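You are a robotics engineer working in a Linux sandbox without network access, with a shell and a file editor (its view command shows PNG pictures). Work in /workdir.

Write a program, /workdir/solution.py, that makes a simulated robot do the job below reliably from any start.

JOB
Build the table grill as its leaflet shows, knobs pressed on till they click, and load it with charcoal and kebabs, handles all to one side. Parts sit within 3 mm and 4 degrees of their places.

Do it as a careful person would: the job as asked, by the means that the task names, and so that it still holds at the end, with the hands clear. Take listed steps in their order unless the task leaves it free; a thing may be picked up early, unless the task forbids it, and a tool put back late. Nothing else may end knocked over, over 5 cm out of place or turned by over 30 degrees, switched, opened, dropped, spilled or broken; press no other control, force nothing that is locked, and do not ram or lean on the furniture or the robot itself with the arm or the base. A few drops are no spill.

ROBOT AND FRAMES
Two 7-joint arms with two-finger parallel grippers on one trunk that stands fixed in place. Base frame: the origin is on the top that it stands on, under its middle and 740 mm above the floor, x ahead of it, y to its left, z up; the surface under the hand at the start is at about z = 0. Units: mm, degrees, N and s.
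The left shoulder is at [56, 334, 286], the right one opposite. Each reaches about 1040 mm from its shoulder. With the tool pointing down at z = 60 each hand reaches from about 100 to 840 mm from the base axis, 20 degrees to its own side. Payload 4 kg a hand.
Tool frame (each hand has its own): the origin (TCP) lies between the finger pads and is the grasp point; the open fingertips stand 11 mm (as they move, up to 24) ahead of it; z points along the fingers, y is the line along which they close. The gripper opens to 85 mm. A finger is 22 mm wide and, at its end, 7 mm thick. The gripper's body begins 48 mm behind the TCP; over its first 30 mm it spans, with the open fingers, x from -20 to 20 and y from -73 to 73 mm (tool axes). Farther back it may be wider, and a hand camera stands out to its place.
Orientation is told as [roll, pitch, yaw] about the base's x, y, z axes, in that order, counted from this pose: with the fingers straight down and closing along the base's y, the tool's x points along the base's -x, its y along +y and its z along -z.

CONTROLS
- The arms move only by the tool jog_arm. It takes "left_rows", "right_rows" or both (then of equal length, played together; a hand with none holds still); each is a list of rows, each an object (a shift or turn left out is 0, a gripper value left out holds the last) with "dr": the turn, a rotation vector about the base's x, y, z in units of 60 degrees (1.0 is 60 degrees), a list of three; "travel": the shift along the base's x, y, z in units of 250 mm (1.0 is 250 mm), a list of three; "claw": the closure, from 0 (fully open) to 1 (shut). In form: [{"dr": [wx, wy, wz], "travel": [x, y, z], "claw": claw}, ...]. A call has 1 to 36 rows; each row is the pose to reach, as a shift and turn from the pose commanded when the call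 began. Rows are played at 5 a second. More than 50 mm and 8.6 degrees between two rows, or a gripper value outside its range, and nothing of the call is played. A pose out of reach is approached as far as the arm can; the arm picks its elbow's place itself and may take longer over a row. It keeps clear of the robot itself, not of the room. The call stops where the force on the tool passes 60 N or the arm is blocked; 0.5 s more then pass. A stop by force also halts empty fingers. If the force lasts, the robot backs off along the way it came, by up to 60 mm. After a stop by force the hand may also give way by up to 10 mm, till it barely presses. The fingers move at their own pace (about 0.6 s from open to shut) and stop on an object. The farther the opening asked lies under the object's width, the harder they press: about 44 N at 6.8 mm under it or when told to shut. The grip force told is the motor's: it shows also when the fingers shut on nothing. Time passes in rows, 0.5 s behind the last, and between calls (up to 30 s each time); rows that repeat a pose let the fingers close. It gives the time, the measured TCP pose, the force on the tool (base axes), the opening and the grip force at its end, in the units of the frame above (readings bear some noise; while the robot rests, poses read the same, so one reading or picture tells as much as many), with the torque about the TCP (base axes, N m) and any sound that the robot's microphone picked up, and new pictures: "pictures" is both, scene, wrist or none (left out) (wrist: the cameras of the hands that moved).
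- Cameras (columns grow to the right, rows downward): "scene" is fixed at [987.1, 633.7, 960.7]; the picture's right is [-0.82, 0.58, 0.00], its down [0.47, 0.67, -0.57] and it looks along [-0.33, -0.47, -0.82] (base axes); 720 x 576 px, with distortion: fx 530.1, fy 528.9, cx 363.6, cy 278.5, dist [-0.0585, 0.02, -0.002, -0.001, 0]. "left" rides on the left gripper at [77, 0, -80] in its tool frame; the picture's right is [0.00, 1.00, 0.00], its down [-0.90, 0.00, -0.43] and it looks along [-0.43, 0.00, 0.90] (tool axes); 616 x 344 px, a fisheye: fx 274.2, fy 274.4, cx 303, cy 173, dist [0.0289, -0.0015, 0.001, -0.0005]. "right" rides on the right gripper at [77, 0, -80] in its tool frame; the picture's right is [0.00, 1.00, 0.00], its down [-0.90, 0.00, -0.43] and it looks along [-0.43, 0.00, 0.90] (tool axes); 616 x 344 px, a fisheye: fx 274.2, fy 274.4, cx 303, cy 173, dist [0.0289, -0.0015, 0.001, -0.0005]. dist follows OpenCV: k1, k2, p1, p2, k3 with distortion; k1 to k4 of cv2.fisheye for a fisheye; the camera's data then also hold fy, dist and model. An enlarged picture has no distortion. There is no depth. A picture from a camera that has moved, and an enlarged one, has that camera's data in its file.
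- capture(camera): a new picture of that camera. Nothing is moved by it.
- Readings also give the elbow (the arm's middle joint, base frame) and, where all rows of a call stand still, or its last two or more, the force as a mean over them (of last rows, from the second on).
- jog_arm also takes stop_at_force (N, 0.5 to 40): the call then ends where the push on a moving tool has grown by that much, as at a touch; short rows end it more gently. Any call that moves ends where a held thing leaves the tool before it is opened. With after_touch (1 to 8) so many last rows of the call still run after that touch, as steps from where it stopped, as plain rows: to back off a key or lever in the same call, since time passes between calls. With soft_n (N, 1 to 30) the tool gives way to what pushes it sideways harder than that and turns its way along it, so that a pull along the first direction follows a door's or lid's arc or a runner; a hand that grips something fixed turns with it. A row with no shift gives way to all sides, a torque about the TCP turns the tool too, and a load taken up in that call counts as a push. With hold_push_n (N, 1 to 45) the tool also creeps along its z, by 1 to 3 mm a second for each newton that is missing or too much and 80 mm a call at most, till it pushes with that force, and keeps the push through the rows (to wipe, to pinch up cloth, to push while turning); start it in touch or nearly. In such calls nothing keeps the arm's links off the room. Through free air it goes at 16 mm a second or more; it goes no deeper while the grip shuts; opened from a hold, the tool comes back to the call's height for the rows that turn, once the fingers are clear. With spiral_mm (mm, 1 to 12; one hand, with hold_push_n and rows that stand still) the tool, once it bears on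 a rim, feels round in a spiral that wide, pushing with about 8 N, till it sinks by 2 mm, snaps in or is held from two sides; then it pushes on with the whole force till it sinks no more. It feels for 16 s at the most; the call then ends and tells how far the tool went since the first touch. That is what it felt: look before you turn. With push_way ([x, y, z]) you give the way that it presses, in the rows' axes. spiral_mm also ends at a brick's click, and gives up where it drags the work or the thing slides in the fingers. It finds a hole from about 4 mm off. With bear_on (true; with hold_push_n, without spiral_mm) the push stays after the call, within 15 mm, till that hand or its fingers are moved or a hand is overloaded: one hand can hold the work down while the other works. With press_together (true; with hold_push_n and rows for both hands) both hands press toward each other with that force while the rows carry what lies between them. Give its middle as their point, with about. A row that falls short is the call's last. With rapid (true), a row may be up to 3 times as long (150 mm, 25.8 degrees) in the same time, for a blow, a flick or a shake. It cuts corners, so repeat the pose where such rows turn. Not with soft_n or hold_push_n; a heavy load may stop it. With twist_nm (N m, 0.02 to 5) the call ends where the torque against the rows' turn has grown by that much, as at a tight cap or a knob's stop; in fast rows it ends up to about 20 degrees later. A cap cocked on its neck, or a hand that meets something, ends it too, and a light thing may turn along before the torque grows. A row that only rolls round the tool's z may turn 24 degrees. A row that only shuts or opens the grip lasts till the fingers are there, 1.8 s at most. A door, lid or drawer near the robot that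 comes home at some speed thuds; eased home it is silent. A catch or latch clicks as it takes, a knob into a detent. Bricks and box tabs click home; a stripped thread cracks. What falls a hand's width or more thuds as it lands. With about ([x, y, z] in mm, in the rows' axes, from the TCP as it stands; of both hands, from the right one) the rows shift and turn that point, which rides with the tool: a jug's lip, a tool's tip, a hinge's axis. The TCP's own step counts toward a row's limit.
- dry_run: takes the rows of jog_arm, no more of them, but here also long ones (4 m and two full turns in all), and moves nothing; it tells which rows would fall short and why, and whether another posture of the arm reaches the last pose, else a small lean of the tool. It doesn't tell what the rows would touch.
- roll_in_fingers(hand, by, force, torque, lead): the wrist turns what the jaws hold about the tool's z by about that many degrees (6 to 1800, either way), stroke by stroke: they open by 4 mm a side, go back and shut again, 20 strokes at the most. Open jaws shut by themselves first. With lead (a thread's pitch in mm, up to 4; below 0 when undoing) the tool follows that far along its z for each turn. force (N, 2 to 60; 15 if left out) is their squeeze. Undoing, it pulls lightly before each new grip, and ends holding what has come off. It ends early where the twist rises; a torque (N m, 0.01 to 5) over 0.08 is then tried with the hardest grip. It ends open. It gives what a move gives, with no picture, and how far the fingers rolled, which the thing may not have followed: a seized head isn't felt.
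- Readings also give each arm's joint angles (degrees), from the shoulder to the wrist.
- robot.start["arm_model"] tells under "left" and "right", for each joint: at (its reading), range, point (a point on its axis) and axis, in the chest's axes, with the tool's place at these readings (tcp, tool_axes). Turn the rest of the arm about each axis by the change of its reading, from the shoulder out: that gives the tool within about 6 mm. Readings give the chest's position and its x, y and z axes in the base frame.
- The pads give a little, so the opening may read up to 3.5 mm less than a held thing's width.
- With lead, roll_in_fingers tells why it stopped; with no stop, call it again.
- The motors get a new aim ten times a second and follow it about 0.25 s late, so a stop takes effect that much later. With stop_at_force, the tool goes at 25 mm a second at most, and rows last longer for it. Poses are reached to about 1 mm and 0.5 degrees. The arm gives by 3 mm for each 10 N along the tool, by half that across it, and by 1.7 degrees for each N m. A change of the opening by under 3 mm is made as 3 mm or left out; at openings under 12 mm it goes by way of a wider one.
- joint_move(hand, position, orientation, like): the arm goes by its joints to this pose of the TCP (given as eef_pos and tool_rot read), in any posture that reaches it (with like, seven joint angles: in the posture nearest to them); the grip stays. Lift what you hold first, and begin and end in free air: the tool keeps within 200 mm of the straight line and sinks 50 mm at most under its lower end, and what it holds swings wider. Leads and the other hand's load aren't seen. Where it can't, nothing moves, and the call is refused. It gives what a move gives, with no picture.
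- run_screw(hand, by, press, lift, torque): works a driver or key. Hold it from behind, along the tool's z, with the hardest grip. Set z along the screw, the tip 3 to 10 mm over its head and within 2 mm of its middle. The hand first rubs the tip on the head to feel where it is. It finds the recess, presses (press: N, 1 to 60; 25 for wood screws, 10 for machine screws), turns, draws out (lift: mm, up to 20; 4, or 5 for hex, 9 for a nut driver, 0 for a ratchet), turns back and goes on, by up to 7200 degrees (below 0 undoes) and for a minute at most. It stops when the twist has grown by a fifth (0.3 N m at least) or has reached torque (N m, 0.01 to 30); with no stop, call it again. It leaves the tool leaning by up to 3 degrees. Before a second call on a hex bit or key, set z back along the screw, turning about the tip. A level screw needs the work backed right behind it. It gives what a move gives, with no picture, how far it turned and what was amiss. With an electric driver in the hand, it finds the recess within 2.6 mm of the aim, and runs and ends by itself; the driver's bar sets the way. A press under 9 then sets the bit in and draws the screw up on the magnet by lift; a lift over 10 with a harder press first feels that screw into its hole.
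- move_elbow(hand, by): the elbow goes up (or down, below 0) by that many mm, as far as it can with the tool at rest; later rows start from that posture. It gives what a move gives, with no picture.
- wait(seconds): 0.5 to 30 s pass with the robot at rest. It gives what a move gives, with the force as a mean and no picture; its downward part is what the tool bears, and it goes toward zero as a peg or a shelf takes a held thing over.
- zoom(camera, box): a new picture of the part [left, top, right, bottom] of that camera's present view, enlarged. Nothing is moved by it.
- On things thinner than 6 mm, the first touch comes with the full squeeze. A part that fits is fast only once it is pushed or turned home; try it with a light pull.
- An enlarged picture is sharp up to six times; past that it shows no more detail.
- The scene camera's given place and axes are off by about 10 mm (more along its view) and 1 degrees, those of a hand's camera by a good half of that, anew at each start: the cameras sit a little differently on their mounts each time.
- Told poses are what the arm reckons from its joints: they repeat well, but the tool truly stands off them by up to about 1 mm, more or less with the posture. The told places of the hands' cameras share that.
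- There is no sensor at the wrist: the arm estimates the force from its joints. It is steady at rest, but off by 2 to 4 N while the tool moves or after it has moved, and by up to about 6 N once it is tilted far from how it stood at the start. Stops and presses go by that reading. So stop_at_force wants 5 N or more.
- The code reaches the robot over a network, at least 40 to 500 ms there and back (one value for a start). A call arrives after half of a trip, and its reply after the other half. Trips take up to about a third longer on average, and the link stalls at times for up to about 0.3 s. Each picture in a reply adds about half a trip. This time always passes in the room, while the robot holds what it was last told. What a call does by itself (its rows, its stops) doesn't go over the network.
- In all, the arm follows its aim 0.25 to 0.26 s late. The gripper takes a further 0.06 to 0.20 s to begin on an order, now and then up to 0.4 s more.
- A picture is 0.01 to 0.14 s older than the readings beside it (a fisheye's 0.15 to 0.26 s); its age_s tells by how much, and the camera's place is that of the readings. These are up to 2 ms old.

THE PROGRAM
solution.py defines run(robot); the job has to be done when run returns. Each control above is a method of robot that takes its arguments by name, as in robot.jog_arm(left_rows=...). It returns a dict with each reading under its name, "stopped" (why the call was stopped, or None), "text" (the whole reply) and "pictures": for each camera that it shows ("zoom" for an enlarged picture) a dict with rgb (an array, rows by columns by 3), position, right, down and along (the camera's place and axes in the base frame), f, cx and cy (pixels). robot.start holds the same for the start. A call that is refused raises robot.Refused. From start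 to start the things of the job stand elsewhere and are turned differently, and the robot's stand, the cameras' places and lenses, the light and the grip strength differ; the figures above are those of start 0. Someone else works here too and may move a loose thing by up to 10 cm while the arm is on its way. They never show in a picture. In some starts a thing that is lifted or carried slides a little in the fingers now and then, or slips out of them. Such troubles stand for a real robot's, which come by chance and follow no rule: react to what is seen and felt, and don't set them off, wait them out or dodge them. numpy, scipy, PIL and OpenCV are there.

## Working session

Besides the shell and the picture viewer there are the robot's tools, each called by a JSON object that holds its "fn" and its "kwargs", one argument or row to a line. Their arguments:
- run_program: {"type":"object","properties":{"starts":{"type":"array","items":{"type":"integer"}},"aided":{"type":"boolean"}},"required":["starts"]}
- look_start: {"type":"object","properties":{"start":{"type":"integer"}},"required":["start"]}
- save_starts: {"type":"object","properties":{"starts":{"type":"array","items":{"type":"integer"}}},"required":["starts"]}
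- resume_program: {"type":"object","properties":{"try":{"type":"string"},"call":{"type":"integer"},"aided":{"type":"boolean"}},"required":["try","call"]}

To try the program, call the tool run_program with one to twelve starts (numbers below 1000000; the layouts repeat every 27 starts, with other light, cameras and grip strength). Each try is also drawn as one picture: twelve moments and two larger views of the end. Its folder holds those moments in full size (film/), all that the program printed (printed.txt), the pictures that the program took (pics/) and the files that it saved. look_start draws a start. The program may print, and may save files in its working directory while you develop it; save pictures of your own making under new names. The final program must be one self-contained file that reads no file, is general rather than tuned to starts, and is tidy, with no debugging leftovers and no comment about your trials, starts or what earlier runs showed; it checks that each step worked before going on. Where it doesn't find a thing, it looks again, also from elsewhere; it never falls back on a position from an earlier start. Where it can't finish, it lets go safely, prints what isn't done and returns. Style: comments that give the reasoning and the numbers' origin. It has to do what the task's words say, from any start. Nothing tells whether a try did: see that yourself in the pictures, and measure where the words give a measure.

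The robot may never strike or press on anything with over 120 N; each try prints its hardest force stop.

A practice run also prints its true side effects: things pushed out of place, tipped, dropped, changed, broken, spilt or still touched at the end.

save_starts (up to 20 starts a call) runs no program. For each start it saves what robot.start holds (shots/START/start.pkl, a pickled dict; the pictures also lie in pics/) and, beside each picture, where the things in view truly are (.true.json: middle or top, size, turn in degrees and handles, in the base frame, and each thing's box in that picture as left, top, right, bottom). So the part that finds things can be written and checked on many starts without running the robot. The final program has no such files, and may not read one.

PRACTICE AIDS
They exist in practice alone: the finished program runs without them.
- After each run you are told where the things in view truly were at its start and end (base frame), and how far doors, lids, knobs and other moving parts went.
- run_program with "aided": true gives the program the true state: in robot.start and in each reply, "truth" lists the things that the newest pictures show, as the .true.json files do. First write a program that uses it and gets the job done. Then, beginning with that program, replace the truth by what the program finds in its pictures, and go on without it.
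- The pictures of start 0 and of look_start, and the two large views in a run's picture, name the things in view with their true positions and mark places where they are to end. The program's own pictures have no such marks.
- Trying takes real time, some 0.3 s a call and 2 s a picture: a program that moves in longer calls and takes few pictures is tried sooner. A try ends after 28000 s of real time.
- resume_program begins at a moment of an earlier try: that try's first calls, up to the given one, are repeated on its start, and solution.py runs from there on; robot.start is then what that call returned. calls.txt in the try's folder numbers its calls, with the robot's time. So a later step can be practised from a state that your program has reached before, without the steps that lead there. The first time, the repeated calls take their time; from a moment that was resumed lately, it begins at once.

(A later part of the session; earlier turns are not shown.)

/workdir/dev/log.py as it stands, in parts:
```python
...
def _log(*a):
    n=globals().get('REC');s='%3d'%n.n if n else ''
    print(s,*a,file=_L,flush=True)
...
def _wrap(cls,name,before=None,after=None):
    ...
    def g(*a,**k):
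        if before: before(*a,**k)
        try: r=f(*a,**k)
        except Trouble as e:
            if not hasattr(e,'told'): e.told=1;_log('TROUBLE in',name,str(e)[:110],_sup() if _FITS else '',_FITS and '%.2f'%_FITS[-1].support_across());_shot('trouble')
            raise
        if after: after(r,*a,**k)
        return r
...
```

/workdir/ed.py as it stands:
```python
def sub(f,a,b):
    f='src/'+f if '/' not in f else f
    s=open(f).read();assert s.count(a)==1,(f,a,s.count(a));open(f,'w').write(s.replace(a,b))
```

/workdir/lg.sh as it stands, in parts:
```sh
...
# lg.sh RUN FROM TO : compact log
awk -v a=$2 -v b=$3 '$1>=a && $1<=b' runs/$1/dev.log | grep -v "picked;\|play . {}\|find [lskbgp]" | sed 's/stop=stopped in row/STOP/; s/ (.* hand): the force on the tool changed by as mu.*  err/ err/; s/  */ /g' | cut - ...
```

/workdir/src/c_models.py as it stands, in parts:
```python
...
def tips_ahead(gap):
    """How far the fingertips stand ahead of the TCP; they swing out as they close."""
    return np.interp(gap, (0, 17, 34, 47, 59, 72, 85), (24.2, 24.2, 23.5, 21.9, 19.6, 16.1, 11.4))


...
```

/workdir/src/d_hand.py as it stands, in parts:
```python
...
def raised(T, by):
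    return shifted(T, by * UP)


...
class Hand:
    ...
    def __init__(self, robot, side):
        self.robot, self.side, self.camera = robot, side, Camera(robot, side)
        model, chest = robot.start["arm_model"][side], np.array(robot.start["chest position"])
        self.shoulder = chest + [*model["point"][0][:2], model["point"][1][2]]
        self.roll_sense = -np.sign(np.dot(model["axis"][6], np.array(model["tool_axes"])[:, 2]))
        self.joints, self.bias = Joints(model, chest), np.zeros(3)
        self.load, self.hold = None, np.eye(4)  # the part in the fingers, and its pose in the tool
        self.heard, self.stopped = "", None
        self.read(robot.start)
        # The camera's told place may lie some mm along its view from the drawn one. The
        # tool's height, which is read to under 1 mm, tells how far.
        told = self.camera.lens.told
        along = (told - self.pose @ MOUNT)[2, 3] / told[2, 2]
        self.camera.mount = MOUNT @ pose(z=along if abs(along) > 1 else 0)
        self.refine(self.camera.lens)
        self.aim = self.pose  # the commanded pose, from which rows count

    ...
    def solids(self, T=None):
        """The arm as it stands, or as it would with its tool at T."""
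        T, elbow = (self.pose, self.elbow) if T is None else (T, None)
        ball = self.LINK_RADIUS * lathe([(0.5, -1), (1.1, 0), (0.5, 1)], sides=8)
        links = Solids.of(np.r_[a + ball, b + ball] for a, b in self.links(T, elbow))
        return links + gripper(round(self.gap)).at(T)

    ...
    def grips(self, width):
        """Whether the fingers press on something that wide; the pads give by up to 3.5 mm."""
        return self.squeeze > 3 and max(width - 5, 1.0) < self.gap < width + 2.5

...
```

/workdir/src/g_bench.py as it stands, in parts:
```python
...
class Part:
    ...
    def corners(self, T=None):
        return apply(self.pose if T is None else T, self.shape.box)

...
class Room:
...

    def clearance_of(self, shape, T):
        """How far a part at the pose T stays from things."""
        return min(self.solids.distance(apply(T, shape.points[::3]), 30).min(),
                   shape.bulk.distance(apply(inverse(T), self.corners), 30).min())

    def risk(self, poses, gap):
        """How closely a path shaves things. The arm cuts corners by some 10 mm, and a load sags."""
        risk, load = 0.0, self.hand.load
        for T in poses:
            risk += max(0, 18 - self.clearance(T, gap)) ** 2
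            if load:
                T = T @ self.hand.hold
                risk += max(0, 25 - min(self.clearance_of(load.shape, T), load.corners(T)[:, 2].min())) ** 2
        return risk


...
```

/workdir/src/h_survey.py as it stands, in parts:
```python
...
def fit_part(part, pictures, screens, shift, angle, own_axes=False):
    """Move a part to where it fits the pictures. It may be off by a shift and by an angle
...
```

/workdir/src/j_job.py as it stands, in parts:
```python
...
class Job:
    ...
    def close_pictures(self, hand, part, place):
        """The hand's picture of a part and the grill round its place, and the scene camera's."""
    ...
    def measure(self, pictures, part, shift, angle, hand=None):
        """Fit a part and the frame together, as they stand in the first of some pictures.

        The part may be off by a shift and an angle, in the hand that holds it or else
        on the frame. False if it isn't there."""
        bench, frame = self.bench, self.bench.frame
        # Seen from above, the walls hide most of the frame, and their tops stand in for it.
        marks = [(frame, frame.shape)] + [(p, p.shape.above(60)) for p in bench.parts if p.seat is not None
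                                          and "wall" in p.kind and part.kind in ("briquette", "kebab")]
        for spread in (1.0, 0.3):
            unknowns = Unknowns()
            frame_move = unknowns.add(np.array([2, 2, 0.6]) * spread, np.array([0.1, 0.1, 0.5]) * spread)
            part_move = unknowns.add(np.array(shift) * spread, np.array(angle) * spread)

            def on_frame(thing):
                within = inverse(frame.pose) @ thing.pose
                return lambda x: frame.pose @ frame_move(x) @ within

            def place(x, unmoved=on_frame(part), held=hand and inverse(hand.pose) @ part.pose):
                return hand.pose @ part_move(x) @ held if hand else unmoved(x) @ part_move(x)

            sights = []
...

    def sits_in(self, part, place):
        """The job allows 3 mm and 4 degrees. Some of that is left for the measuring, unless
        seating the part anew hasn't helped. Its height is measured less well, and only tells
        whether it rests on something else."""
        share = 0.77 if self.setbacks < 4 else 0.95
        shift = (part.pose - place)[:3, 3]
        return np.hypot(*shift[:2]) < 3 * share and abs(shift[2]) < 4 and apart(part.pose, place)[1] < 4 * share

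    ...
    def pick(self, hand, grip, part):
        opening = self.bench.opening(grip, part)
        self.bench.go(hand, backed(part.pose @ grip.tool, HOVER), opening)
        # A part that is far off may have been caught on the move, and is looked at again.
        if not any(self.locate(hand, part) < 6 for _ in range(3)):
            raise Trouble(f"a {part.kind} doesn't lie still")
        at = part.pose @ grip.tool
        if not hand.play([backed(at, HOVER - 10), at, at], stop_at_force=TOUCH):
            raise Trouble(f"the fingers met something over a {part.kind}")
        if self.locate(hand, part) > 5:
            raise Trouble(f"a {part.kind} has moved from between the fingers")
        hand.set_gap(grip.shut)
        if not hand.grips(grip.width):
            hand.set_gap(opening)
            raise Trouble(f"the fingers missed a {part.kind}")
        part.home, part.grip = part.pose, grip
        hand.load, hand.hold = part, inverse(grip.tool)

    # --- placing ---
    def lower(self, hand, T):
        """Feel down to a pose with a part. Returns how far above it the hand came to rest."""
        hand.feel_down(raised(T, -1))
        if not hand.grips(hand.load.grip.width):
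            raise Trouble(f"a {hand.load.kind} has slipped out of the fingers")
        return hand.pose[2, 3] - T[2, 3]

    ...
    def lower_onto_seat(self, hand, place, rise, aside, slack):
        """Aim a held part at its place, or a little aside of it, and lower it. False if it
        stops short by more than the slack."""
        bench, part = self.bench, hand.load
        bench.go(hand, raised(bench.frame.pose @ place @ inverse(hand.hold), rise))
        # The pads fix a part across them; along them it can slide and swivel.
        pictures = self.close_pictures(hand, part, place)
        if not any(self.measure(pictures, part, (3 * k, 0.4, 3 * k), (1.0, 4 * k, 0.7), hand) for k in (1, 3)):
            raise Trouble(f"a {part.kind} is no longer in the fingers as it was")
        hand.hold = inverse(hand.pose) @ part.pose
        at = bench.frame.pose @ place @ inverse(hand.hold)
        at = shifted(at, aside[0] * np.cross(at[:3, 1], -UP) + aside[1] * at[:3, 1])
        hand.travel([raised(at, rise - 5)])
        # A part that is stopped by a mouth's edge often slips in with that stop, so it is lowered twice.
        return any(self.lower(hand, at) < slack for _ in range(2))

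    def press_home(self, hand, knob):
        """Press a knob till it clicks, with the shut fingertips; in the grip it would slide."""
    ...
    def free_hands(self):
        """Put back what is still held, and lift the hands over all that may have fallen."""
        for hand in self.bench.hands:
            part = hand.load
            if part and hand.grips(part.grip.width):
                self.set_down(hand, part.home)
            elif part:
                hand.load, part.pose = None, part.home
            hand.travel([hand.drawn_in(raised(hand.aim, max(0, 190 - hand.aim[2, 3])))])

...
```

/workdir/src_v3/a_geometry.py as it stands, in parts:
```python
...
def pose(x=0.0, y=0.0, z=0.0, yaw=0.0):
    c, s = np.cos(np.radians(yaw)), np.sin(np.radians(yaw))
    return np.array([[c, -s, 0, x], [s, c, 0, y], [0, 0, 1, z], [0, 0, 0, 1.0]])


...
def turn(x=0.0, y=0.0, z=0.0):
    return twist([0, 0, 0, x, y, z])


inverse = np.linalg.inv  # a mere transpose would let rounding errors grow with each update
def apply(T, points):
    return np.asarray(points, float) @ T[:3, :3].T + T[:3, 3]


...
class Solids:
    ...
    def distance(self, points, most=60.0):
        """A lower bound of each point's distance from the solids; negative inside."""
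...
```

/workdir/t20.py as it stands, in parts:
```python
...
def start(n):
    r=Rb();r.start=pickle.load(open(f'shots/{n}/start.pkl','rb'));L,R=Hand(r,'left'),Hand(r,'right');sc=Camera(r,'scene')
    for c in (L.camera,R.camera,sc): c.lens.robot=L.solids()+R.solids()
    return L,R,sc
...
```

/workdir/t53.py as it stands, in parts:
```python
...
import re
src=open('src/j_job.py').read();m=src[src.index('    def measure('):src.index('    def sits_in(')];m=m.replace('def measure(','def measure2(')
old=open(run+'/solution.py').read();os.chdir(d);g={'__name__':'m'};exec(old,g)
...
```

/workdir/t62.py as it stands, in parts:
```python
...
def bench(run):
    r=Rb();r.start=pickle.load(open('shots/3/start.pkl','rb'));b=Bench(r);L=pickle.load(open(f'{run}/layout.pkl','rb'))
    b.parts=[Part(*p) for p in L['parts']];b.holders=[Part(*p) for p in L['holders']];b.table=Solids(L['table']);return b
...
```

```bash
cd /workdir && cat > /tmp/e4.py <<'E'
from ed import sub
sub('d_hand.py','''        self.heard, self.stopped = "", None
''','''        self.sag = 0.0  # how much lower than that the part may hang
        self.heard, self.stopped = "", None
''')
sub('g_bench.py','''    def clearance_of(self, shape, T):
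        """How far a part at the pose T stays from things."""
        return min(self.solids.distance(apply(T, shape.points[::3]), 30).min(),
                   shape.bulk.distance(apply(inverse(T), self.corners), 30).min())

    def risk(self, poses, gap):
        """How closely a path shaves things. The arm cuts corners by some 10 mm, and a load sags."""
        risk, load = 0.0, self.hand.load
''','''    def clearance_of(self, shape, T, most=30):
        """How far a part at the pose T stays from things."""
        return min(self.solids.distance(apply(T, shape.points[::3]), most).min(),
                   shape.bulk.distance(apply(inverse(T), self.corners), most).min())

    def risk(self, poses, gap):
        """How closely a path shaves things. The arm cuts corners by some 10 mm, and a load sags."""
        risk, load, margin = 0.0, self.hand.load, 18 + self.hand.sag
''')
sub('g_bench.py','''                risk += max(0, 25 - min(self.clearance_of(load.shape, T), load.corners(T)[:, 2].min())) ** 2
''','''                risk += (margin - min(self.clearance_of(load.shape, T, margin), *load.corners(T)[:, 2])) ** 2
''')
sub('j_job.py','''            def place(x, unmoved=on_frame(part), held=hand and inverse(hand.pose) @ part.pose):
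                return hand.pose @ part_move(x) @ held if hand else unmoved(x) @ part_move(x)
''','''            def place(x, unmoved=on_frame(part)):
                return pivot @ part_move(x) @ inverse(pivot) @ part.pose if hand else unmoved(x) @ part_move(x)
''')
sub('j_job.py','''        bench, frame = self.bench, self.bench.frame
        # Seen from above''','''        bench, frame = self.bench, self.bench.frame
        pivot = hand and hand.pose @ pose(z=15)  # the middle of where the pads press
        # Seen from above''')
sub('j_job.py','''    def sits_in(self, part, place):
''','''    def measure_droop(self, pictures, hand):
        """The grate is heavy, and if it slides toward the fingertips it droops about them.
        Returns that angle, to the nearest 5 degrees."""
        part, tips = hand.load, hand.pose @ pose(z=tips_ahead(0))
        held, screens = inverse(tips) @ hand.pose @ inverse(part.grip.tool), self.bench.screens(part)

        def merit(T):
            return fit_part(Part(part.kind, T), pictures, screens, (3, 1, 2), (1.5, 2, 0.5), own_axes=True).merit()

        poses = {a: tips @ turn(x=a * np.sign(held[1, 3])) @ pose(z=min(a, 9)) @ held for a in range(0, 26, 5)}
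        angle, part.pose = max(poses.items(), key=lambda item: merit(item[1]))
        return angle

    def sits_in(self, part, place):
''')
sub('j_job.py','''        hand.load, hand.hold = part, inverse(grip.tool)
''','''        hand.load, hand.hold, hand.sag = part, inverse(grip.tool), 35 if part.kind == "grate" else 7
''')
sub('j_job.py','''        # The pads fix a part across them; along them it can slide and swivel.
        pictures = self.close_pictures(hand, part, place)
        if not any(self.measure(pictures, part, (3 * k, 0.4, 3 * k), (1.0, 4 * k, 0.7), hand) for k in (1, 3)):
            raise''','''        pictures = self.close_pictures(hand, part, place)
        droop = self.measure_droop(pictures, hand) if part.kind == "grate" else 0
        # The pads fix a part across them; along them it can slide and swivel.
        if not any(self.measure(pictures, part, (3 * k, 0.4 + droop / 10, 3 * k), (1 + droop / 5, 4 * k, 0.7), hand)
                   for k in (1, 3)):
            raise''')
sub('j_job.py','''        # A part that is stopped by a mouth's edge often slips in with that stop, so it is lowered twice.
        return any(self.lower(hand, at) < slack for _ in range(2))
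''','''        # A part that is stopped by a mouth's edge often slips in with that stop, so it is lowered twice.
        # A drooping one wouldn't bear another lift; it is left where it rests, and checked there.
        return any(self.lower(hand, at) < (20 if droop else slack) for _ in range(2))
''')
sub('j_job.py','''            if part and hand.grips(part.grip.width):
                self.set_down''','''            if part and hand.grips(part.grip.width):
                hand.sag = np.ptp(part.shape.box, 0).max() / 3  # it may have swivelled
                self.set_down''')
E
python /tmp/e4.py && cat >> dev/log.py <<'E'
_wrap(Job,'measure_droop',after=lambda r,j,p,h:_log('   droop',r))
E
python build.py dev/log.py dev/trace.py && time python mock.py runs/038_start85 126 2>&1 | tail -1; grep "droop\|in hand\|~ iron" /tmp/mock/dev.log | cut -c1-200
```

```text
end of record call 124: jog_arm but recorded zoom
 64    measure in hand [0.4 -0.7 -0.5 0.6 0.0 0.1] F [-0.3 -0.6 -1.7] frame [-1.2 1.0 -1.3 0.0] 0.96/83 0.97/195 0.99/112 0.88/549 
 74       ~ iron coal grate [388.0 436.0 13.0 86.0 0.0]
111       ~ iron coal grate [553.0 75.0 133.0 85.0 10.0]
113    droop 10
113    measure in hand [-0.5 -0.4 -3.5 -0.6 0.1 0.3] F [-0.3 0.4 -4.3] frame [1.2 -0.0 0.8 0.0] 1.00/107 0.98/206 0.92/86 0.88/496 
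114       ~ iron coal grate [553.0 72.0 124.0 84.0 10.0]
115       ~ iron coal grate [550.0 74.0 45.0 84.0 0.0]
117       ~ iron coal grate [554.0 72.0 129.0 85.0 11.0]
120       ~ iron coal grate [553.0 66.0 123.0 85.0 12.0]
122       ~ iron coal grate [551.0 68.0 48.0 84.0 2.0]
123       ~ iron coal grate [558.0 68.0 119.0 84.0 21.0]
real	0m57.976s
user	1m9.021s
sys	0m0.288s
```

```bash
cd /workdir && sed -i 's/pose(z=min(a, 9))/pose(z=min(a, 6))/' src/j_job.py && cat > dev/droop.py <<'E'
# ---- development only: takes the grate too shallowly, as if it had slid ----
_pick=Job.pick;_work=Job.work
def _shallow(j,h,g,p):
    if p.kind!='grate' or _S.get('shallow'): return _pick(j,h,g,p)
    d=5+(int(abs(REC.start['pictures']['scene']['position'][0]*1000))%1000)/1000*5;_log('shallow by',d)
    g2=copy.copy(g);g2.tool=raised(g.tool,d);_pick(j,h,g2,p);p.grip=g;h.hold=inverse(g.tool);_S['shallow']=1
Job.pick=_shallow
def _w(j): j.steps=['pan','grate'];_work(j)
Job.work=_w
E
python build.py dev/log.py dev/trace.py dev/droop.py
```

```text
(no output)
```

{"fn": "run_program", "kwargs": {
  "starts": [85,89,90,91,92,93],
  "aided": true
}}

```text
start 85: the program ran to its end; ended at 279 s after 124 calls; force stops 0; side effects: none; picture: runs/039_start85/film.png
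truly, at the start (base frame, mm): black grill frame middle [551.0, 76.0, 60.0], turned 84.0 degrees; steel ash pan middle [760.0, -193.0, 10.0], turned 97.0 degrees; iron coal grate middle [464.0, 415.0, 13.0], turned 85.0 degrees; long grill wall middle [547.0, -265.0, 55.0], turned 125.0 degrees; short grill wall middle [616.0, -218.0, 55.0], turned 125.0 degrees; long grill wall middle [513.0, -289.0, 55.0], turned 125.0 degrees; short grill wall middle [582.0, -242.0, 55.0], turned 125.0 degrees; charcoal briquette middle [808.0, -8.0, 14.0], turned 130.0 degrees; charcoal briquette middle [713.0, -13.0, 14.0], turned -72.0 degrees; charcoal briquette middle [776.0, 57.0, 14.0], turned 95.0 degrees; charcoal briquette middle [690.0, 145.0, 14.0], turned 84.0 degrees; charcoal briquette middle [759.0, 204.0, 14.0], turned 97.0 degrees; seekh kebab middle [671.0, 283.0, 16.0], turned 88.0 degrees; seekh kebab middle [673.0, 339.0, 16.0], turned 88.0 degrees; seekh kebab middle [675.0, 395.0, 16.0], turned 88.0 degrees; seekh kebab middle [677.0, 451.0, 16.0], turned 88.0 degrees
truly, at the end (base frame, mm): black grill frame middle [551.0, 76.0, 60.0], turned 84.0 degrees; steel ash pan middle [551.0, 76.0, 28.0], turned 84.0 degrees; iron coal grate middle [551.0, 76.0, 45.0], turned 84.0 degrees; long grill wall middle [547.0, -265.0, 55.0], turned 125.0 degrees; short grill wall middle [616.0, -218.0, 55.0], turned 125.0 degrees; long grill wall middle [513.0, -289.0, 55.0], turned 125.0 degrees; short grill wall middle [582.0, -242.0, 55.0], turned 125.0 degrees; charcoal briquette middle [808.0, -8.0, 14.0], turned 130.0 degrees; charcoal briquette middle [713.0, -13.0, 14.0], turned -72.0 degrees; charcoal briquette middle [776.0, 57.0, 14.0], turned 95.0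 degrees; charcoal briquette middle [690.0, 145.0, 14.0], turned 84.0 degrees; charcoal briquette middle [759.0, 204.0, 14.0], turned 97.0 degrees; seekh kebab middle [671.0, 283.0, 16.0], turned 88.0 degrees; seekh kebab middle [673.0, 339.0, 16.0], turned 88.0 degrees; seekh kebab middle [675.0, 395.0, 16.0], turned 88.0 degrees; seekh kebab middle [677.0, 451.0, 16.0], turned 88.0 degrees
Trouble: the left arm was stopped in row 4 (left hand): the held thing left the tool
The grill is built and loaded.
real 396 s, cpu 61 s, 124 calls

start 89: the program ran to its end; ended at 381 s after 153 calls; force stops 0; side effects: none; picture: runs/039_start89/film.png
truly, at the start (base frame, mm): black grill frame middle [565.0, 109.0, 60.0], turned 90.0 degrees; steel ash pan middle [698.0, -279.0, 10.0], turned 90.0 degrees; iron coal grate middle [467.0, 427.0, 13.0], turned -100.0 degrees; long grill wall middle [498.0, -158.0, 55.0], turned 107.0 degrees; short grill wall middle [578.0, -134.0, 55.0], turned 107.0 degrees; long grill wall middle [458.0, -170.0, 55.0], turned 107.0 degrees; short grill wall middle [538.0, -146.0, 55.0], turned 107.0 degrees; charcoal briquette middle [737.0, -60.0, 14.0], turned 41.0 degrees; charcoal briquette middle [719.0, 16.0, 14.0], turned 100.0 degrees; charcoal briquette middle [711.0, 142.0, 14.0], turned 83.0 degrees; charcoal briquette middle [798.0, 118.0, 14.0], turned 68.0 degrees; charcoal briquette middle [738.0, 228.0, 14.0], turned 97.0 degrees; seekh kebab middle [704.0, 335.0, 16.0], turned 100.0 degrees; seekh kebab middle [695.0, 390.0, 16.0], turned 100.0 degrees; seekh kebab middle [686.0, 445.0, 16.0], turned 100.0 degrees; seekh kebab middle [676.0, 500.0, 16.0], turned 100.0 degrees
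truly, at the end (base frame, mm): black grill frame middle [565.0, 109.0, 60.0], turned 90.0 degrees; steel ash pan middle [565.0, 109.0, 28.0], turned 90.0 degrees; iron coal grate middle [565.0, 108.0, 45.0], turned -90.0 degrees; long grill wall middle [498.0, -158.0, 55.0], turned 107.0 degrees; short grill wall middle [578.0, -134.0, 55.0], turned 107.0 degrees; long grill wall middle [458.0, -170.0, 55.0], turned 107.0 degrees; short grill wall middle [538.0, -146.0, 55.0], turned 107.0 degrees; charcoal briquette middle [737.0, -60.0, 14.0], turned 41.0 degrees; charcoal briquette middle [719.0, 16.0, 14.0], turned 100.0 degrees; charcoal briquette middle [711.0, 142.0, 14.0], turned 83.0 degrees; charcoal briquette middle [798.0, 118.0, 14.0], turned 68.0 degrees; charcoal briquette middle [738.0, 228.0, 14.0], turned 97.0 degrees; seekh kebab middle [704.0, 335.0, 16.0], turned 100.0 degrees; seekh kebab middle [695.0, 390.0, 16.0], turned 100.0 degrees; seekh kebab middle [686.0, 445.0, 16.0], turned 100.0 degrees; seekh kebab middle [676.0, 500.0, 16.0], turned 100.0 degrees
Trouble: the left arm was stopped in row 4 (left hand): the held thing left the tool
Trouble: the fingers met something over a grate
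The grill is built and loaded.
real 518 s, cpu 76 s, 153 calls

start 90: the program ran to its end; ended at 623 s after 255 calls; force stops 0; side effects: none; picture: runs/039_start90/film.png
truly, at the start (base frame, mm): black grill frame middle [582.0, 99.0, 60.0], turned 89.0 degrees; steel ash pan middle [754.0, -233.0, 10.0], turned -73.0 degrees; iron coal grate middle [476.0, 382.0, 13.0], turned 89.0 degrees; long grill wall middle [545.0, -255.0, 55.0], turned 81.0 degrees; short grill wall middle [628.0, -268.0, 55.0], turned 81.0 degrees; long grill wall middle [503.0, -249.0, 55.0], turned 81.0 degrees; short grill wall middle [586.0, -262.0, 55.0], turned 81.0 degrees; charcoal briquette middle [736.0, -36.0, 14.0], turned 85.0 degrees; charcoal briquette middle [579.0, -93.0, 14.0], turned -88.0 degrees; charcoal briquette middle [752.0, 86.0, 14.0], turned 108.0 degrees; charcoal briquette middle [756.0, 151.0, 14.0], turned 88.0 degrees; charcoal briquette middle [798.0, 212.0, 14.0], turned 70.0 degrees; seekh kebab middle [712.0, 303.0, 16.0], turned 97.0 degrees; seekh kebab middle [705.0, 358.0, 16.0], turned 97.0 degrees; seekh kebab middle [697.0, 414.0, 16.0], turned 97.0 degrees; seekh kebab middle [690.0, 469.0, 16.0], turned 97.0 degrees
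truly, at the end (base frame, mm): black grill frame middle [582.0, 99.0, 60.0], turned 89.0 degrees; steel ash pan middle [582.0, 100.0, 28.0], turned -91.0 degrees; iron coal grate middle [582.0, 100.0, 45.0], turned -91.0 degrees; long grill wall middle [545.0, -255.0, 55.0], turned 81.0 degrees; short grill wall middle [628.0, -268.0, 55.0], turned 81.0 degrees; long grill wall middle [503.0, -249.0, 55.0], turned 81.0 degrees; short grill wall middle [586.0, -262.0, 55.0], turned 81.0 degrees; charcoal briquette middle [736.0, -36.0, 14.0], turned 85.0 degrees; charcoal briquette middle [579.0, -93.0, 14.0], turned -88.0 degrees; charcoal briquette middle [752.0, 86.0, 14.0], turned 108.0 degrees; charcoal briquette middle [756.0, 151.0, 14.0], turned 88.0 degrees; charcoal briquette middle [798.0, 212.0, 14.0], turned 70.0 degrees; seekh kebab middle [712.0, 303.0, 16.0], turned 97.0 degrees; seekh kebab middle [705.0, 358.0, 16.0], turned 97.0 degrees; seekh kebab middle [697.0, 414.0, 16.0], turned 97.0 degrees; seekh kebab middle [690.0, 469.0, 16.0], turned 97.0 degrees
Trouble: a grate has slipped out of the fingers
Trouble: the left arm was stopped in row 4 (left hand): the held thing left the tool
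Trouble: a grate isn't to be seen
The grill is built and loaded.
real 778 s, cpu 108 s, 255 calls

start 91: the program ran to its end; ended at 191 s after 82 calls; force stops 0; side effects: none; picture: runs/039_start91/film.png
truly, at the start (base frame, mm): black grill frame middle [536.0, 64.0, 60.0], turned 89.0 degrees; steel ash pan middle [744.0, -276.0, 10.0], turned 80.0 degrees; iron coal grate middle [360.0, 440.0, 13.0], turned 62.0 degrees; long grill wall middle [509.0, -212.0, 55.0], turned 102.0 degrees; short grill wall middle [591.0, -195.0, 55.0], turned 102.0 degrees; long grill wall middle [468.0, -221.0, 55.0], turned 102.0 degrees; short grill wall middle [550.0, -204.0, 55.0], turned 102.0 degrees; charcoal briquette middle [748.0, -39.0, 14.0], turned -161.0 degrees; charcoal briquette middle [672.0, -57.0, 14.0], turned 77.0 degrees; charcoal briquette middle [665.0, 105.0, 14.0], turned 106.0 degrees; charcoal briquette middle [670.0, 183.0, 14.0], turned 54.0 degrees; charcoal briquette middle [753.0, 190.0, 14.0], turned 120.0 degrees; seekh kebab middle [680.0, 340.0, 16.0], turned 90.0 degrees; seekh kebab middle [680.0, 396.0, 16.0], turned 90.0 degrees; seekh kebab middle [679.0, 452.0, 16.0], turned 90.0 degrees; seekh kebab middle [679.0, 508.0, 16.0], turned 90.0 degrees
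truly, at the end (base frame, mm): black grill frame middle [536.0, 64.0, 60.0], turned 89.0 degrees; steel ash pan middle [536.0, 65.0, 28.0], turned -91.0 degrees; iron coal grate middle [537.0, 66.0, 45.0], turned 89.0 degrees; long grill wall middle [509.0, -212.0, 55.0], turned 102.0 degrees; short grill wall middle [591.0, -195.0, 55.0], turned 102.0 degrees; long grill wall middle [468.0, -221.0, 55.0], turned 102.0 degrees; short grill wall middle [550.0, -204.0, 55.0], turned 102.0 degrees; charcoal briquette middle [748.0, -39.0, 14.0], turned -161.0 degrees; charcoal briquette middle [672.0, -57.0, 14.0], turned 77.0 degrees; charcoal briquette middle [665.0, 105.0, 14.0], turned 106.0 degrees; charcoal briquette middle [670.0, 183.0, 14.0], turned 54.0 degrees; charcoal briquette middle [753.0, 190.0, 14.0], turned 120.0 degrees; seekh kebab middle [680.0, 340.0, 16.0], turned 90.0 degrees; seekh kebab middle [680.0, 396.0, 16.0], turned 90.0 degrees; seekh kebab middle [679.0, 452.0, 16.0], turned 90.0 degrees; seekh kebab middle [679.0, 508.0, 16.0], turned 90.0 degrees
The grill is built and loaded.
real 287 s, cpu 42 s, 82 calls

start 92: the program ran to its end; ended at 278 s after 122 calls; force stops 0; side effects: none; picture: runs/039_start92/film.png
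truly, at the start (base frame, mm): black grill frame middle [554.0, 97.0, 60.0], turned 87.0 degrees; steel ash pan middle [750.0, -291.0, 10.0], turned 90.0 degrees; iron coal grate middle [481.0, 385.0, 13.0], turned 94.0 degrees; long grill wall middle [553.0, -235.0, 55.0], turned 93.0 degrees; short grill wall middle [637.0, -230.0, 55.0], turned 93.0 degrees; long grill wall middle [511.0, -238.0, 55.0], turned 93.0 degrees; short grill wall middle [595.0, -233.0, 55.0], turned 93.0 degrees; charcoal briquette middle [688.0, -98.0, 14.0], turned -131.0 degrees; charcoal briquette middle [769.0, -24.0, 14.0], turned 78.0 degrees; charcoal briquette middle [779.0, 47.0, 14.0], turned 85.0 degrees; charcoal briquette middle [753.0, 122.0, 14.0], turned 98.0 degrees; charcoal briquette middle [743.0, 207.0, 14.0], turned 173.0 degrees; seekh kebab middle [676.0, 302.0, 16.0], turned 89.0 degrees; seekh kebab middle [676.0, 358.0, 16.0], turned 89.0 degrees; seekh kebab middle [677.0, 414.0, 16.0], turned 89.0 degrees; seekh kebab middle [678.0, 470.0, 16.0], turned 89.0 degrees
truly, at the end (base frame, mm): black grill frame middle [554.0, 97.0, 60.0], turned 87.0 degrees; steel ash pan middle [555.0, 97.0, 28.0], turned 87.0 degrees; iron coal grate middle [555.0, 97.0, 45.0], turned 87.0 degrees; long grill wall middle [553.0, -235.0, 55.0], turned 93.0 degrees; short grill wall middle [637.0, -230.0, 55.0], turned 93.0 degrees; long grill wall middle [511.0, -238.0, 55.0], turned 93.0 degrees; short grill wall middle [595.0, -233.0, 55.0], turned 93.0 degrees; charcoal briquette middle [688.0, -98.0, 14.0], turned -131.0 degrees; charcoal briquette middle [769.0, -24.0, 14.0], turned 78.0 degrees; charcoal briquette middle [779.0, 47.0, 14.0], turned 85.0 degrees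; charcoal briquette middle [753.0, 122.0, 14.0], turned 98.0 degrees; charcoal briquette middle [743.0, 207.0, 14.0], turned 173.0 degrees; seekh kebab middle [676.0, 302.0, 16.0], turned 89.0 degrees; seekh kebab middle [676.0, 358.0, 16.0], turned 89.0 degrees; seekh kebab middle [677.0, 414.0, 16.0], turned 89.0 degrees; seekh kebab middle [678.0, 470.0, 16.0], turned 89.0 degrees
Trouble: the left arm was stopped in row 4 (left hand): the held thing left the tool
The grill is built and loaded.
real 402 s, cpu 59 s, 122 calls

start 93: the program ran to its end; ended at 212 s after 86 calls; force stops 0; side effects: none; picture: runs/039_start93/film.png
truly, at the start (base frame, mm): black grill frame middle [563.0, 101.0, 60.0], turned 91.0 degrees; steel ash pan middle [770.0, -292.0, 10.0], turned 93.0 degrees; iron coal grate middle [379.0, 409.0, 13.0], turned 18.0 degrees; long grill wall middle [556.0, -210.0, 55.0], turned 89.0 degrees; short grill wall middle [640.0, -212.0, 55.0], turned 89.0 degrees; long grill wall middle [514.0, -210.0, 55.0], turned 89.0 degrees; short grill wall middle [598.0, -211.0, 55.0], turned 89.0 degrees; charcoal briquette middle [665.0, -71.0, 14.0], turned -87.0 degrees; charcoal briquette middle [779.0, -109.0, 14.0], turned -42.0 degrees; charcoal briquette middle [783.0, 26.0, 14.0], turned -105.0 degrees; charcoal briquette middle [709.0, 144.0, 14.0], turned 93.0 degrees; charcoal briquette middle [720.0, 210.0, 14.0], turned 178.0 degrees; seekh kebab middle [672.0, 312.0, 16.0], turned 90.0 degrees; seekh kebab middle [672.0, 368.0, 16.0], turned 90.0 degrees; seekh kebab middle [671.0, 424.0, 16.0], turned 90.0 degrees; seekh kebab middle [671.0, 480.0, 16.0], turned 90.0 degrees
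truly, at the end (base frame, mm): black grill frame middle [563.0, 101.0, 60.0], turned 91.0 degrees; steel ash pan middle [563.0, 101.0, 28.0], turned 91.0 degrees; iron coal grate middle [563.0, 101.0, 45.0], turned -89.0 degrees; long grill wall middle [556.0, -210.0, 55.0], turned 89.0 degrees; short grill wall middle [640.0, -212.0, 55.0], turned 89.0 degrees; long grill wall middle [514.0, -210.0, 55.0], turned 89.0 degrees; short grill wall middle [598.0, -211.0, 55.0], turned 89.0 degrees; charcoal briquette middle [665.0, -71.0, 14.0], turned -87.0 degrees; charcoal briquette middle [779.0, -109.0, 14.0], turned -42.0 degrees; charcoal briquette middle [783.0, 26.0, 14.0], turned -105.0 degrees; charcoal briquette middle [709.0, 144.0, 14.0], turned 93.0 degrees; charcoal briquette middle [720.0, 210.0, 14.0], turned 178.0 degrees; seekh kebab middle [672.0, 312.0, 16.0], turned 90.0 degrees; seekh kebab middle [672.0, 368.0, 16.0], turned 90.0 degrees; seekh kebab middle [671.0, 424.0, 16.0], turned 90.0 degrees; seekh kebab middle [671.0, 480.0, 16.0], turned 90.0 degrees
The grill is built and loaded.
real 304 s, cpu 42 s, 86 calls
```

```bash
cd /workdir && for s in 85 89 90 91 92 93; do echo == $s; grep -A200 "shallow by" runs/039_start$s/dev.log | grep -v "picked;\|locate\|suggest\|frame again\|   to \|is_there" | sed 's/stop=stopped in row/STOP/; s/ (.* hand): the force on the tool changed by as mu.*  err/ err/; s/  */ /g; s/ cpu.*//' | cut -c1-170 | head -44; done
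```

```text
== 85
 70 shallow by 9.5
 70 PICK grate left [465.0 414.4 0.0 | -94.7 0.0] lean 0 / 0 w 3
 74 play l [9.0] err [0.2 0.2 -0.6] F [0.0 0.1 0.5] M [-1.3 -1.3 2.0] gap 21.5 G 0
 76 play l {} err [0.2 0.2 -0.4] F [0.3 -0.2 0.3] M [-1.2 -0.8 2.2] gap 3.0 G 25
 77 ~ iron coal grate [495.0 412.0 13.0 85.0 0.0]
 77 play l {} STOP 4 (left hand): the held thing left the tool; the comman err [-86.3 340.1 18.3] F [1.2 0.1 -0.6] M [-0.1 2.4 0.1] gap 0.0 G 24
 77 TROUBLE in drive the left arm was stopped in row 4 (left hand): the held thing left the tool; the commanded pose is now the mea 0.99/89 1.00
107 inspect True grate [494.7 412.0 0.0 | 85.3 0.0] -> [494.2 412.3 0.5 | 85.5 0.0] 1.00/144 0.97/144 0.99/144 across 0.97 tone 1.00 merit 798 clear True
107 PICK grate left [494.2 412.3 0.5 | 85.5 0.0] lean 6 / 6 w 3
110 play l [9.0] err [-0.3 0.1 -0.0] F [1.3 1.4 0.8] M [-2.5 2.3 1.3] gap 21.5 G 0
112 play l {} err [-0.3 -0.1 0.6] F [1.2 1.5 1.0] M [-3.1 2.1 1.6] gap 3.0 G 26
113 ~ iron coal grate [550.0 75.0 143.0 84.0 1.0]
115 droop 0
115 measure in hand [0.1 -0.3 0.7 -1.4 0.1 0.0] F [-0.5 0.7 -3.4] frame [-0.2 0.0 0.1 -0.0] 1.00/119 0.94/131 0.98/115 0.89/529 
116 ~ iron coal grate [551.0 76.0 140.0 84.0 0.0]
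117 ~ iron coal grate [551.0 75.0 45.0 84.0 0.0]
117 play l [9.0] err [-0.0 -0.4 0.7] F [0.2 1.4 -0.3] M [-3.5 3.5 1.5] gap 3.3 G 26
121 measure SEATED [-0.0 -0.0 0.2 -0.0 0.2 -0.2] TRUE [0.0 0.0 -3.0] (meas [0.0 -0.0 0.2]) tilt 0 frame [-0.1 -0.4 0.3 0.0] 0.98/169 0.87/385 1.00/119 0.87/542 
== 89
 66 shallow by 9.0
 66 PICK grate left [467.6 425.4 0.0 | -99.4 0.0] lean 0 / 0 w 3
 70 play l [9.0] err [-0.0 -0.4 -0.6] F [2.0 -2.5 0.9] M [4.1 2.9 -0.1] gap 22.0 G 0
 72 play l {} err [0.2 0.2 -0.2] F [2.1 -2.5 1.0] M [4.4 3.0 -1.2] gap 2.8 G 34
 73 ~ iron coal grate [492.0 422.0 14.0 -100.0 1.0]
 73 play l {} STOP 4 (left hand): the held thing left the tool; the comman err [-98.5 310.8 18.2] F [0.3 -0.4 2.2] M [1.4 0.5 -1.0] gap 0.0 G 31
 73 TROUBLE in drive the left arm was stopped in row 4 (left hand): the held thing left the tool; the commanded pose is now the mea 1.00/101 1.00
103 inspect True grate [492.5 422.7 0.0 | 80.5 0.0] -> [492.0 421.7 0.8 | 80.4 1.3] 1.00/196 0.88/144 0.85/144 across 0.79 tone 1.00 merit 694 clear True
103 PICK grate left [492.0 421.7 0.8 | 80.4 1.3] lean 6 / 6 w 3
106 ~ iron coal grate [407.0 400.0 13.0 -99.0 0.0]
106 play l [9.0] STOP 3 err [1.4 -0.2 13.0] F [0.7 -0.5 0.0] M [2.1 0.3 0.3] gap 22.0 G 0
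106 TROUBLE in pick the fingers met something over a grate 1.00/106 1.00
136 inspect True grate [407.9 400.0 0.0 | 80.8 0.0] -> [406.7 399.6 0.5 | 81.1 0.3] 1.00/144 0.80/144 0.84/144 across 0.96 tone 1.00 merit 704 clear True
136 PICK grate left [406.7 399.6 0.5 | -98.9 0.3] lean 6 / 6 w 3
139 play l [9.0] err [-0.3 0.4 -0.1] F [1.2 -0.9 0.7] M [2.1 1.4 0.2] gap 22.0 G 0
141 play l {} err [0.1 0.5 0.1] F [1.6 -1.0 0.9] M [2.2 2.0 -0.1] gap 2.8 G 34
142 ~ iron coal grate [565.0 108.0 143.0 -90.0 2.0]
144 droop 0
144 measure in hand [0.3 0.4 -0.1 1.3 -0.1 -0.1] F [0.5 -1.3 -2.9] frame [0.6 -0.3 -0.0 -0.0] 1.00/90 0.84/219 1.00/96 0.91/556 
145 ~ iron coal grate [565.0 109.0 140.0 -90.0 0.0]
146 ~ iron coal grate [565.0 108.0 45.0 -90.0 0.0]
146 play l [9.0] err [0.3 -0.1 1.5] F [0.7 -2.4 1.1] M [3.9 -2.2 0.1] gap 3.2 G 34
150 measure SEATED [0.2 0.3 0.4 0.0 -0.1 0.1] TRUE [-1.0 0.0 -3.0] (meas [-0.2 -0.3 0.4]) tilt 0 frame [-0.3 0.2 0.2 -0.0] 0.91/115 0.87/376 0.76/111 0.91/597 
== 90
 66 shallow by 7.0
 66 PICK grate left [477.0 381.1 0.0 | -91.2 0.0] lean 0 / 0 w 3
 70 play l [9.0] err [-0.7 0.1 0.4] F [-1.4 1.6 1.4] M [-2.8 -1.0 1.3] gap 21.6 G 0
 72 play l {} err [-0.5 0.1 0.5] F [-1.1 1.4 1.1] M [-2.9 -1.2 1.4] gap 2.8 G 28
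 73 ~ iron coal grate [567.0 98.0 109.0 -91.0 37.0]
 75 droop 20
 75 measure in hand [-0.6 -2.6 -0.7 -13.6 -1.1 -0.2] F [-1.2 1.2 -3.2] frame [1.3 -0.5 0.4 0.1] 0.89/111 0.98/239 0.97/120 0.89/568 
 76 ~ iron coal grate [567.0 97.0 45.0 -88.0 0.0]
 76 play l {} STOP 5 (left hand): the held thing left the tool; the comman err [2.8 0.0 1.0] F [-1.1 0.6 1.1] M [1.5 1.3 -1.6] gap 0.0 G 26
 77 play l [9.0] err [1.7 -0.1 1.7] F [1.2 1.9 4.3] M [-2.2 -0.4 0.0] gap 0.0 G 26
 77 TROUBLE in seat a grate has slipped out of the fingers 0.89/111 0.98/239 0.97/120 0.89/568 0.91
108 inspect False grate [620.6 102.4 78.0 | 88.6 119.9] -> [603.3 101.1 95.9 | 92.1 122.6] 0.72/144 0.69/72 0.71/144 across 0.34 tone 1.00 merit 268 clear True
117 inspect False grate [584.1 97.7 0.0 | 87.7 0.0] -> [587.1 94.7 -6.7 | 89.1 7.0] 1.00/43 0.98/63 0.00/0 across 0.95 tone 0.00 merit 218 clear False
127 inspect True grate [550.9 75.5 0.0 | 90.7 0.0] -> [559.3 109.3 23.4 | 91.8 12.5] 0.70/141 0.88/140 0.81/124 across 0.76 tone 0.67 merit 434 clear True
138 measure REVIEW [10.7 23.4 -8.6 11.7 0.3 3.0] frame [-0.2 0.1 0.0 0.0] 0.76/131 0.93/637 0.69/132 0.94/559 0.71/139 0.90/569 
138 PICK grate left [560.3 111.1 24.2 | 92.1 11.7] lean 13 / 6 w 3
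143 play l [9.0] err [0.2 -0.6 -0.0] F [-2.5 2.6 0.8] M [-0.1 -0.9 3.6] gap 15.2 G 0
145 play l {} err [0.5 -0.6 0.2] F [-2.1 2.6 1.0] M [0.0 -2.8 1.2] gap 4.8 G 30
146 ~ iron coal grate [560.0 97.0 45.0 -85.0 0.0]
146 play l {} STOP 4 (left hand): the held thing left the tool; the comman err [-15.3 -4.2 40.1] F [-1.2 1.5 0.5] M [-0.2 0.6 -0.2] gap 0.0 G 25
146 TROUBLE in drive the left arm was stopped in row 4 (left hand): the held thing left the tool; the commanded pose is now the mea 0.66/113 0.55
177 inspect True grate [632.7 97.9 71.1 | 89.2 142.6] -> [658.2 106.0 40.9 | 94.8 133.8] 1.00/71 1.00/52 0.95/63 across 0.94 tone 0.72 merit 248 clear False
187 inspect True grate [562.4 70.7 0.0 | 94.9 0.0] -> [555.6 86.3 22.9 | 95.2 12.0] 0.89/142 0.84/142 0.70/126 across 0.60 tone 0.66 merit 459 clear True
197 inspect True grate [565.8 49.8 0.0 | 97.2 0.0] -> [556.6 76.5 22.6 | 95.0 10.6] 0.87/125 0.89/139 0.78/138 across 0.67 tone 0.66 merit 441 clear True
197 TROUBLE in advance a grate isn't to be seen 0.87/125 0.89/139 0.78/138 0.67
212 swing right [191.1 -260.9 680.1] -> [194.0 -215.9 668.1] fault 45 -> 0
229 inspect True grate [561.7 91.4 64.7 | 94.2 173.8] -> [561.0 97.4 31.9 | -84.9 0.4] 0.59/143 0.97/144 0.96/142 across 0.98 tone 0.78 merit 708 clear True
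238 measure REVIEW [2.1 -22.0 0.5 -0.5 -0.1 6.0] TRUE [-2.4 22.0 -3.0] (meas [-2.0 21.8 0.5]) tilt 0 frame [-0.3 0.1 -0.4 -0.1] 0.82/138 0.94/618 0.92/144 0.92/617 0.76/1
238 PICK grate left [561.5 98.1 32.8 | -84.9 0.6] lean 6 / 6 w 3
241 play l [9.0] err [0.2 -0.1 0.1] F [-1.2 1.1 1.6] M [-1.1 2.2 1.2] gap 15.2 G 0
243 play l {} err [-0.1 0.0 0.0] F [-2.8 3.7 0.9] M [-5.9 1.8 0.4] gap 2.8 G 28
244 ~ iron coal grate [583.0 100.0 143.0 -91.0 2.0]
246 droop 0
246 measure in hand [0.0 0.2 0.1 1.0 -0.7 0.0] F [-1.0 0.5 -4.6] frame [0.1 0.7 0.2 -0.0] 0.98/112 0.95/243 1.00/82 0.90/548 
247 ~ iron coal grate [582.0 99.0 140.0 -91.0 0.0]
248 ~ iron coal grate [582.0 100.0 45.0 -91.0 0.0]
248 play l [9.0] err [0.8 0.6 0.9] F [-1.0 1.0 -1.3] M [-0.4 0.1 1.4] gap 3.2 G 27
252 measure SEATED [-0.4 0.3 -0.3 -0.0 0.1 -0.1] TRUE [1.0 0.0 -3.0] (meas [0.4 -0.3 -0.3]) tilt 0 frame [0.1 -0.5 -0.6 -0.1] 0.91/124 0.92/498 0.85/85 0.87/568 
== 91
 64 shallow by 7.5
 64 PICK grate left [361.4 440.5 0.0 | -118.4 0.0] lean 6 / 6 w 3
 68 play l [9.0] err [-0.1 0.0 -0.1] F [0.7 0.2 0.3] M [-0.1 0.1 -0.1] gap 22.9 G 0
 70 play l {} err [0.1 0.2 -0.1] F [0.4 0.4 0.4] M [0.0 -0.2 -0.4] gap 2.9 G 39
 71 ~ iron coal grate [541.0 65.0 125.0 90.0 14.0]
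 73 droop 10
 73 measure in hand [0.6 -0.7 2.7 -4.1 0.5 0.5] F [0.5 -1.2 -3.8] frame [0.4 0.3 0.4 -0.0] 0.96/112 0.85/222 0.96/104 0.87/571 
 74 ~ iron coal grate [538.0 67.0 138.0 90.0 4.0]
 75 ~ iron coal grate [537.0 66.0 47.0 89.0 1.0]
 75 play l [9.0] err [0.3 -0.9 2.4] F [2.7 -3.5 1.5] M [1.6 2.7 -2.2] gap 4.0 G 40
 79 measure SEATED [0.9 0.8 -0.0 0.1 -0.1 -0.1] TRUE [2.0 -1.0 -3.0] (meas [-0.9 -0.7 -0.0]) tilt 0 frame [-0.0 0.1 -0.1 -0.0] 1.00/127 0.95/370 0.80/107 0.85/522 
== 92
 66 shallow by 8.0
 66 PICK grate left [482.8 383.8 0.0 | 93.3 0.0] lean 6 / 6 w 3
 70 play l [9.0] err [0.5 -0.3 0.5] F [1.0 -1.0 0.9] M [4.1 -0.7 1.0] gap 22.6 G 0
 72 play l {} err [0.1 -0.2 -0.4] F [1.3 -1.3 1.2] M [4.8 0.4 1.4] gap 3.0 G 35
 73 ~ iron coal grate [458.0 386.0 13.0 92.0 0.0]
 73 play l {} STOP 4 (left hand): the held thing left the tool; the comman err [-72.2 283.6 17.2] F [0.6 -1.4 -1.0] M [3.1 -0.6 -0.5] gap 0.0 G 31
 73 TROUBLE in drive the left arm was stopped in row 4 (left hand): the held thing left the tool; the commanded pose is now the mea 1.00/96 1.00
 99 swing left [344.1 149.9 539.2] -> [349.0 228.2 574.0] fault 65 -> 0
105 inspect True grate [460.0 385.5 0.0 | 92.1 0.0] -> [458.6 385.3 0.5 | 92.2 0.1] 0.58/144 1.00/144 0.94/144 across 0.91 tone 1.00 merit 714 clear True
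105 PICK grate left [458.6 385.3 0.5 | -87.8 0.1] lean 0 / 0 w 3
108 play l [9.0] err [-0.3 0.3 0.1] F [1.1 -0.8 2.3] M [1.8 2.4 1.0] gap 22.6 G 0
110 play l {} err [-0.4 0.3 0.1] F [1.3 -0.2 1.9] M [1.1 1.7 1.2] gap 3.0 G 35
111 ~ iron coal grate [554.0 98.0 143.0 87.0 1.0]
113 droop 0
113 measure in hand [0.4 -0.4 0.5 -0.8 -0.1 0.1] F [0.9 -1.0 -3.3] frame [0.5 -0.8 0.2 -0.1] 1.00/127 0.98/198 0.87/79 0.89/569 
114 ~ iron coal grate [555.0 97.0 140.0 87.0 0.0]
115 ~ iron coal grate [555.0 97.0 45.0 87.0 0.0]
115 play l [9.0] err [0.5 -0.1 1.0] F [2.9 -0.8 -1.1] M [3.4 1.6 1.4] gap 3.0 G 34
119 measure SEATED [0.1 0.4 0.4 -0.1 0.0 -0.1] TRUE [0.1 -1.0 -3.0] (meas [-0.1 -0.5 0.4]) tilt 0 frame [-0.6 -0.1 0.0 0.0] 0.96/169 0.88/383 0.97/105 0.88/584 
== 93
 68 shallow by 7.5
 68 PICK grate left [381.8 407.6 0.0 | -162.6 0.0] lean 6 / 6 w 3
 72 play l [9.0] err [-0.6 0.2 -0.5] F [-0.4 0.1 -1.0] M [-1.4 -0.4 -0.6] gap 21.6 G 0
 74 play l {} err [0.1 0.3 0.1] F [0.2 0.1 -0.4] M [-2.1 2.2 -0.4] gap 2.8 G 39
 75 ~ iron coal grate [560.0 102.0 128.0 -88.0 11.0]
 77 droop 10
 77 measure in hand [0.8 0.7 1.5 -0.7 0.2 0.4] F [0.6 -1.0 -4.9] frame [0.5 -0.5 0.2 0.0] 0.99/107 0.96/171 1.00/136 0.89/571 
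 78 ~ iron coal grate [564.0 102.0 140.0 -89.0 0.0]
 79 ~ iron coal grate [563.0 101.0 45.0 -89.0 0.0]
 79 play l [9.0] err [-0.5 -0.1 0.6] F [-0.3 -0.2 0.1] M [2.8 0.1 0.4] gap 3.6 G 39
 83 measure SEATED [0.1 -0.1 -0.1 0.1 0.1 -0.2] TRUE [0.0 0.0 -3.0] (meas [0.1 -0.2 -0.1]) tilt 0 frame [-0.9 0.0 0.5 0.0] 0.97/125 0.99/394 1.00/136 0.91/631 
```

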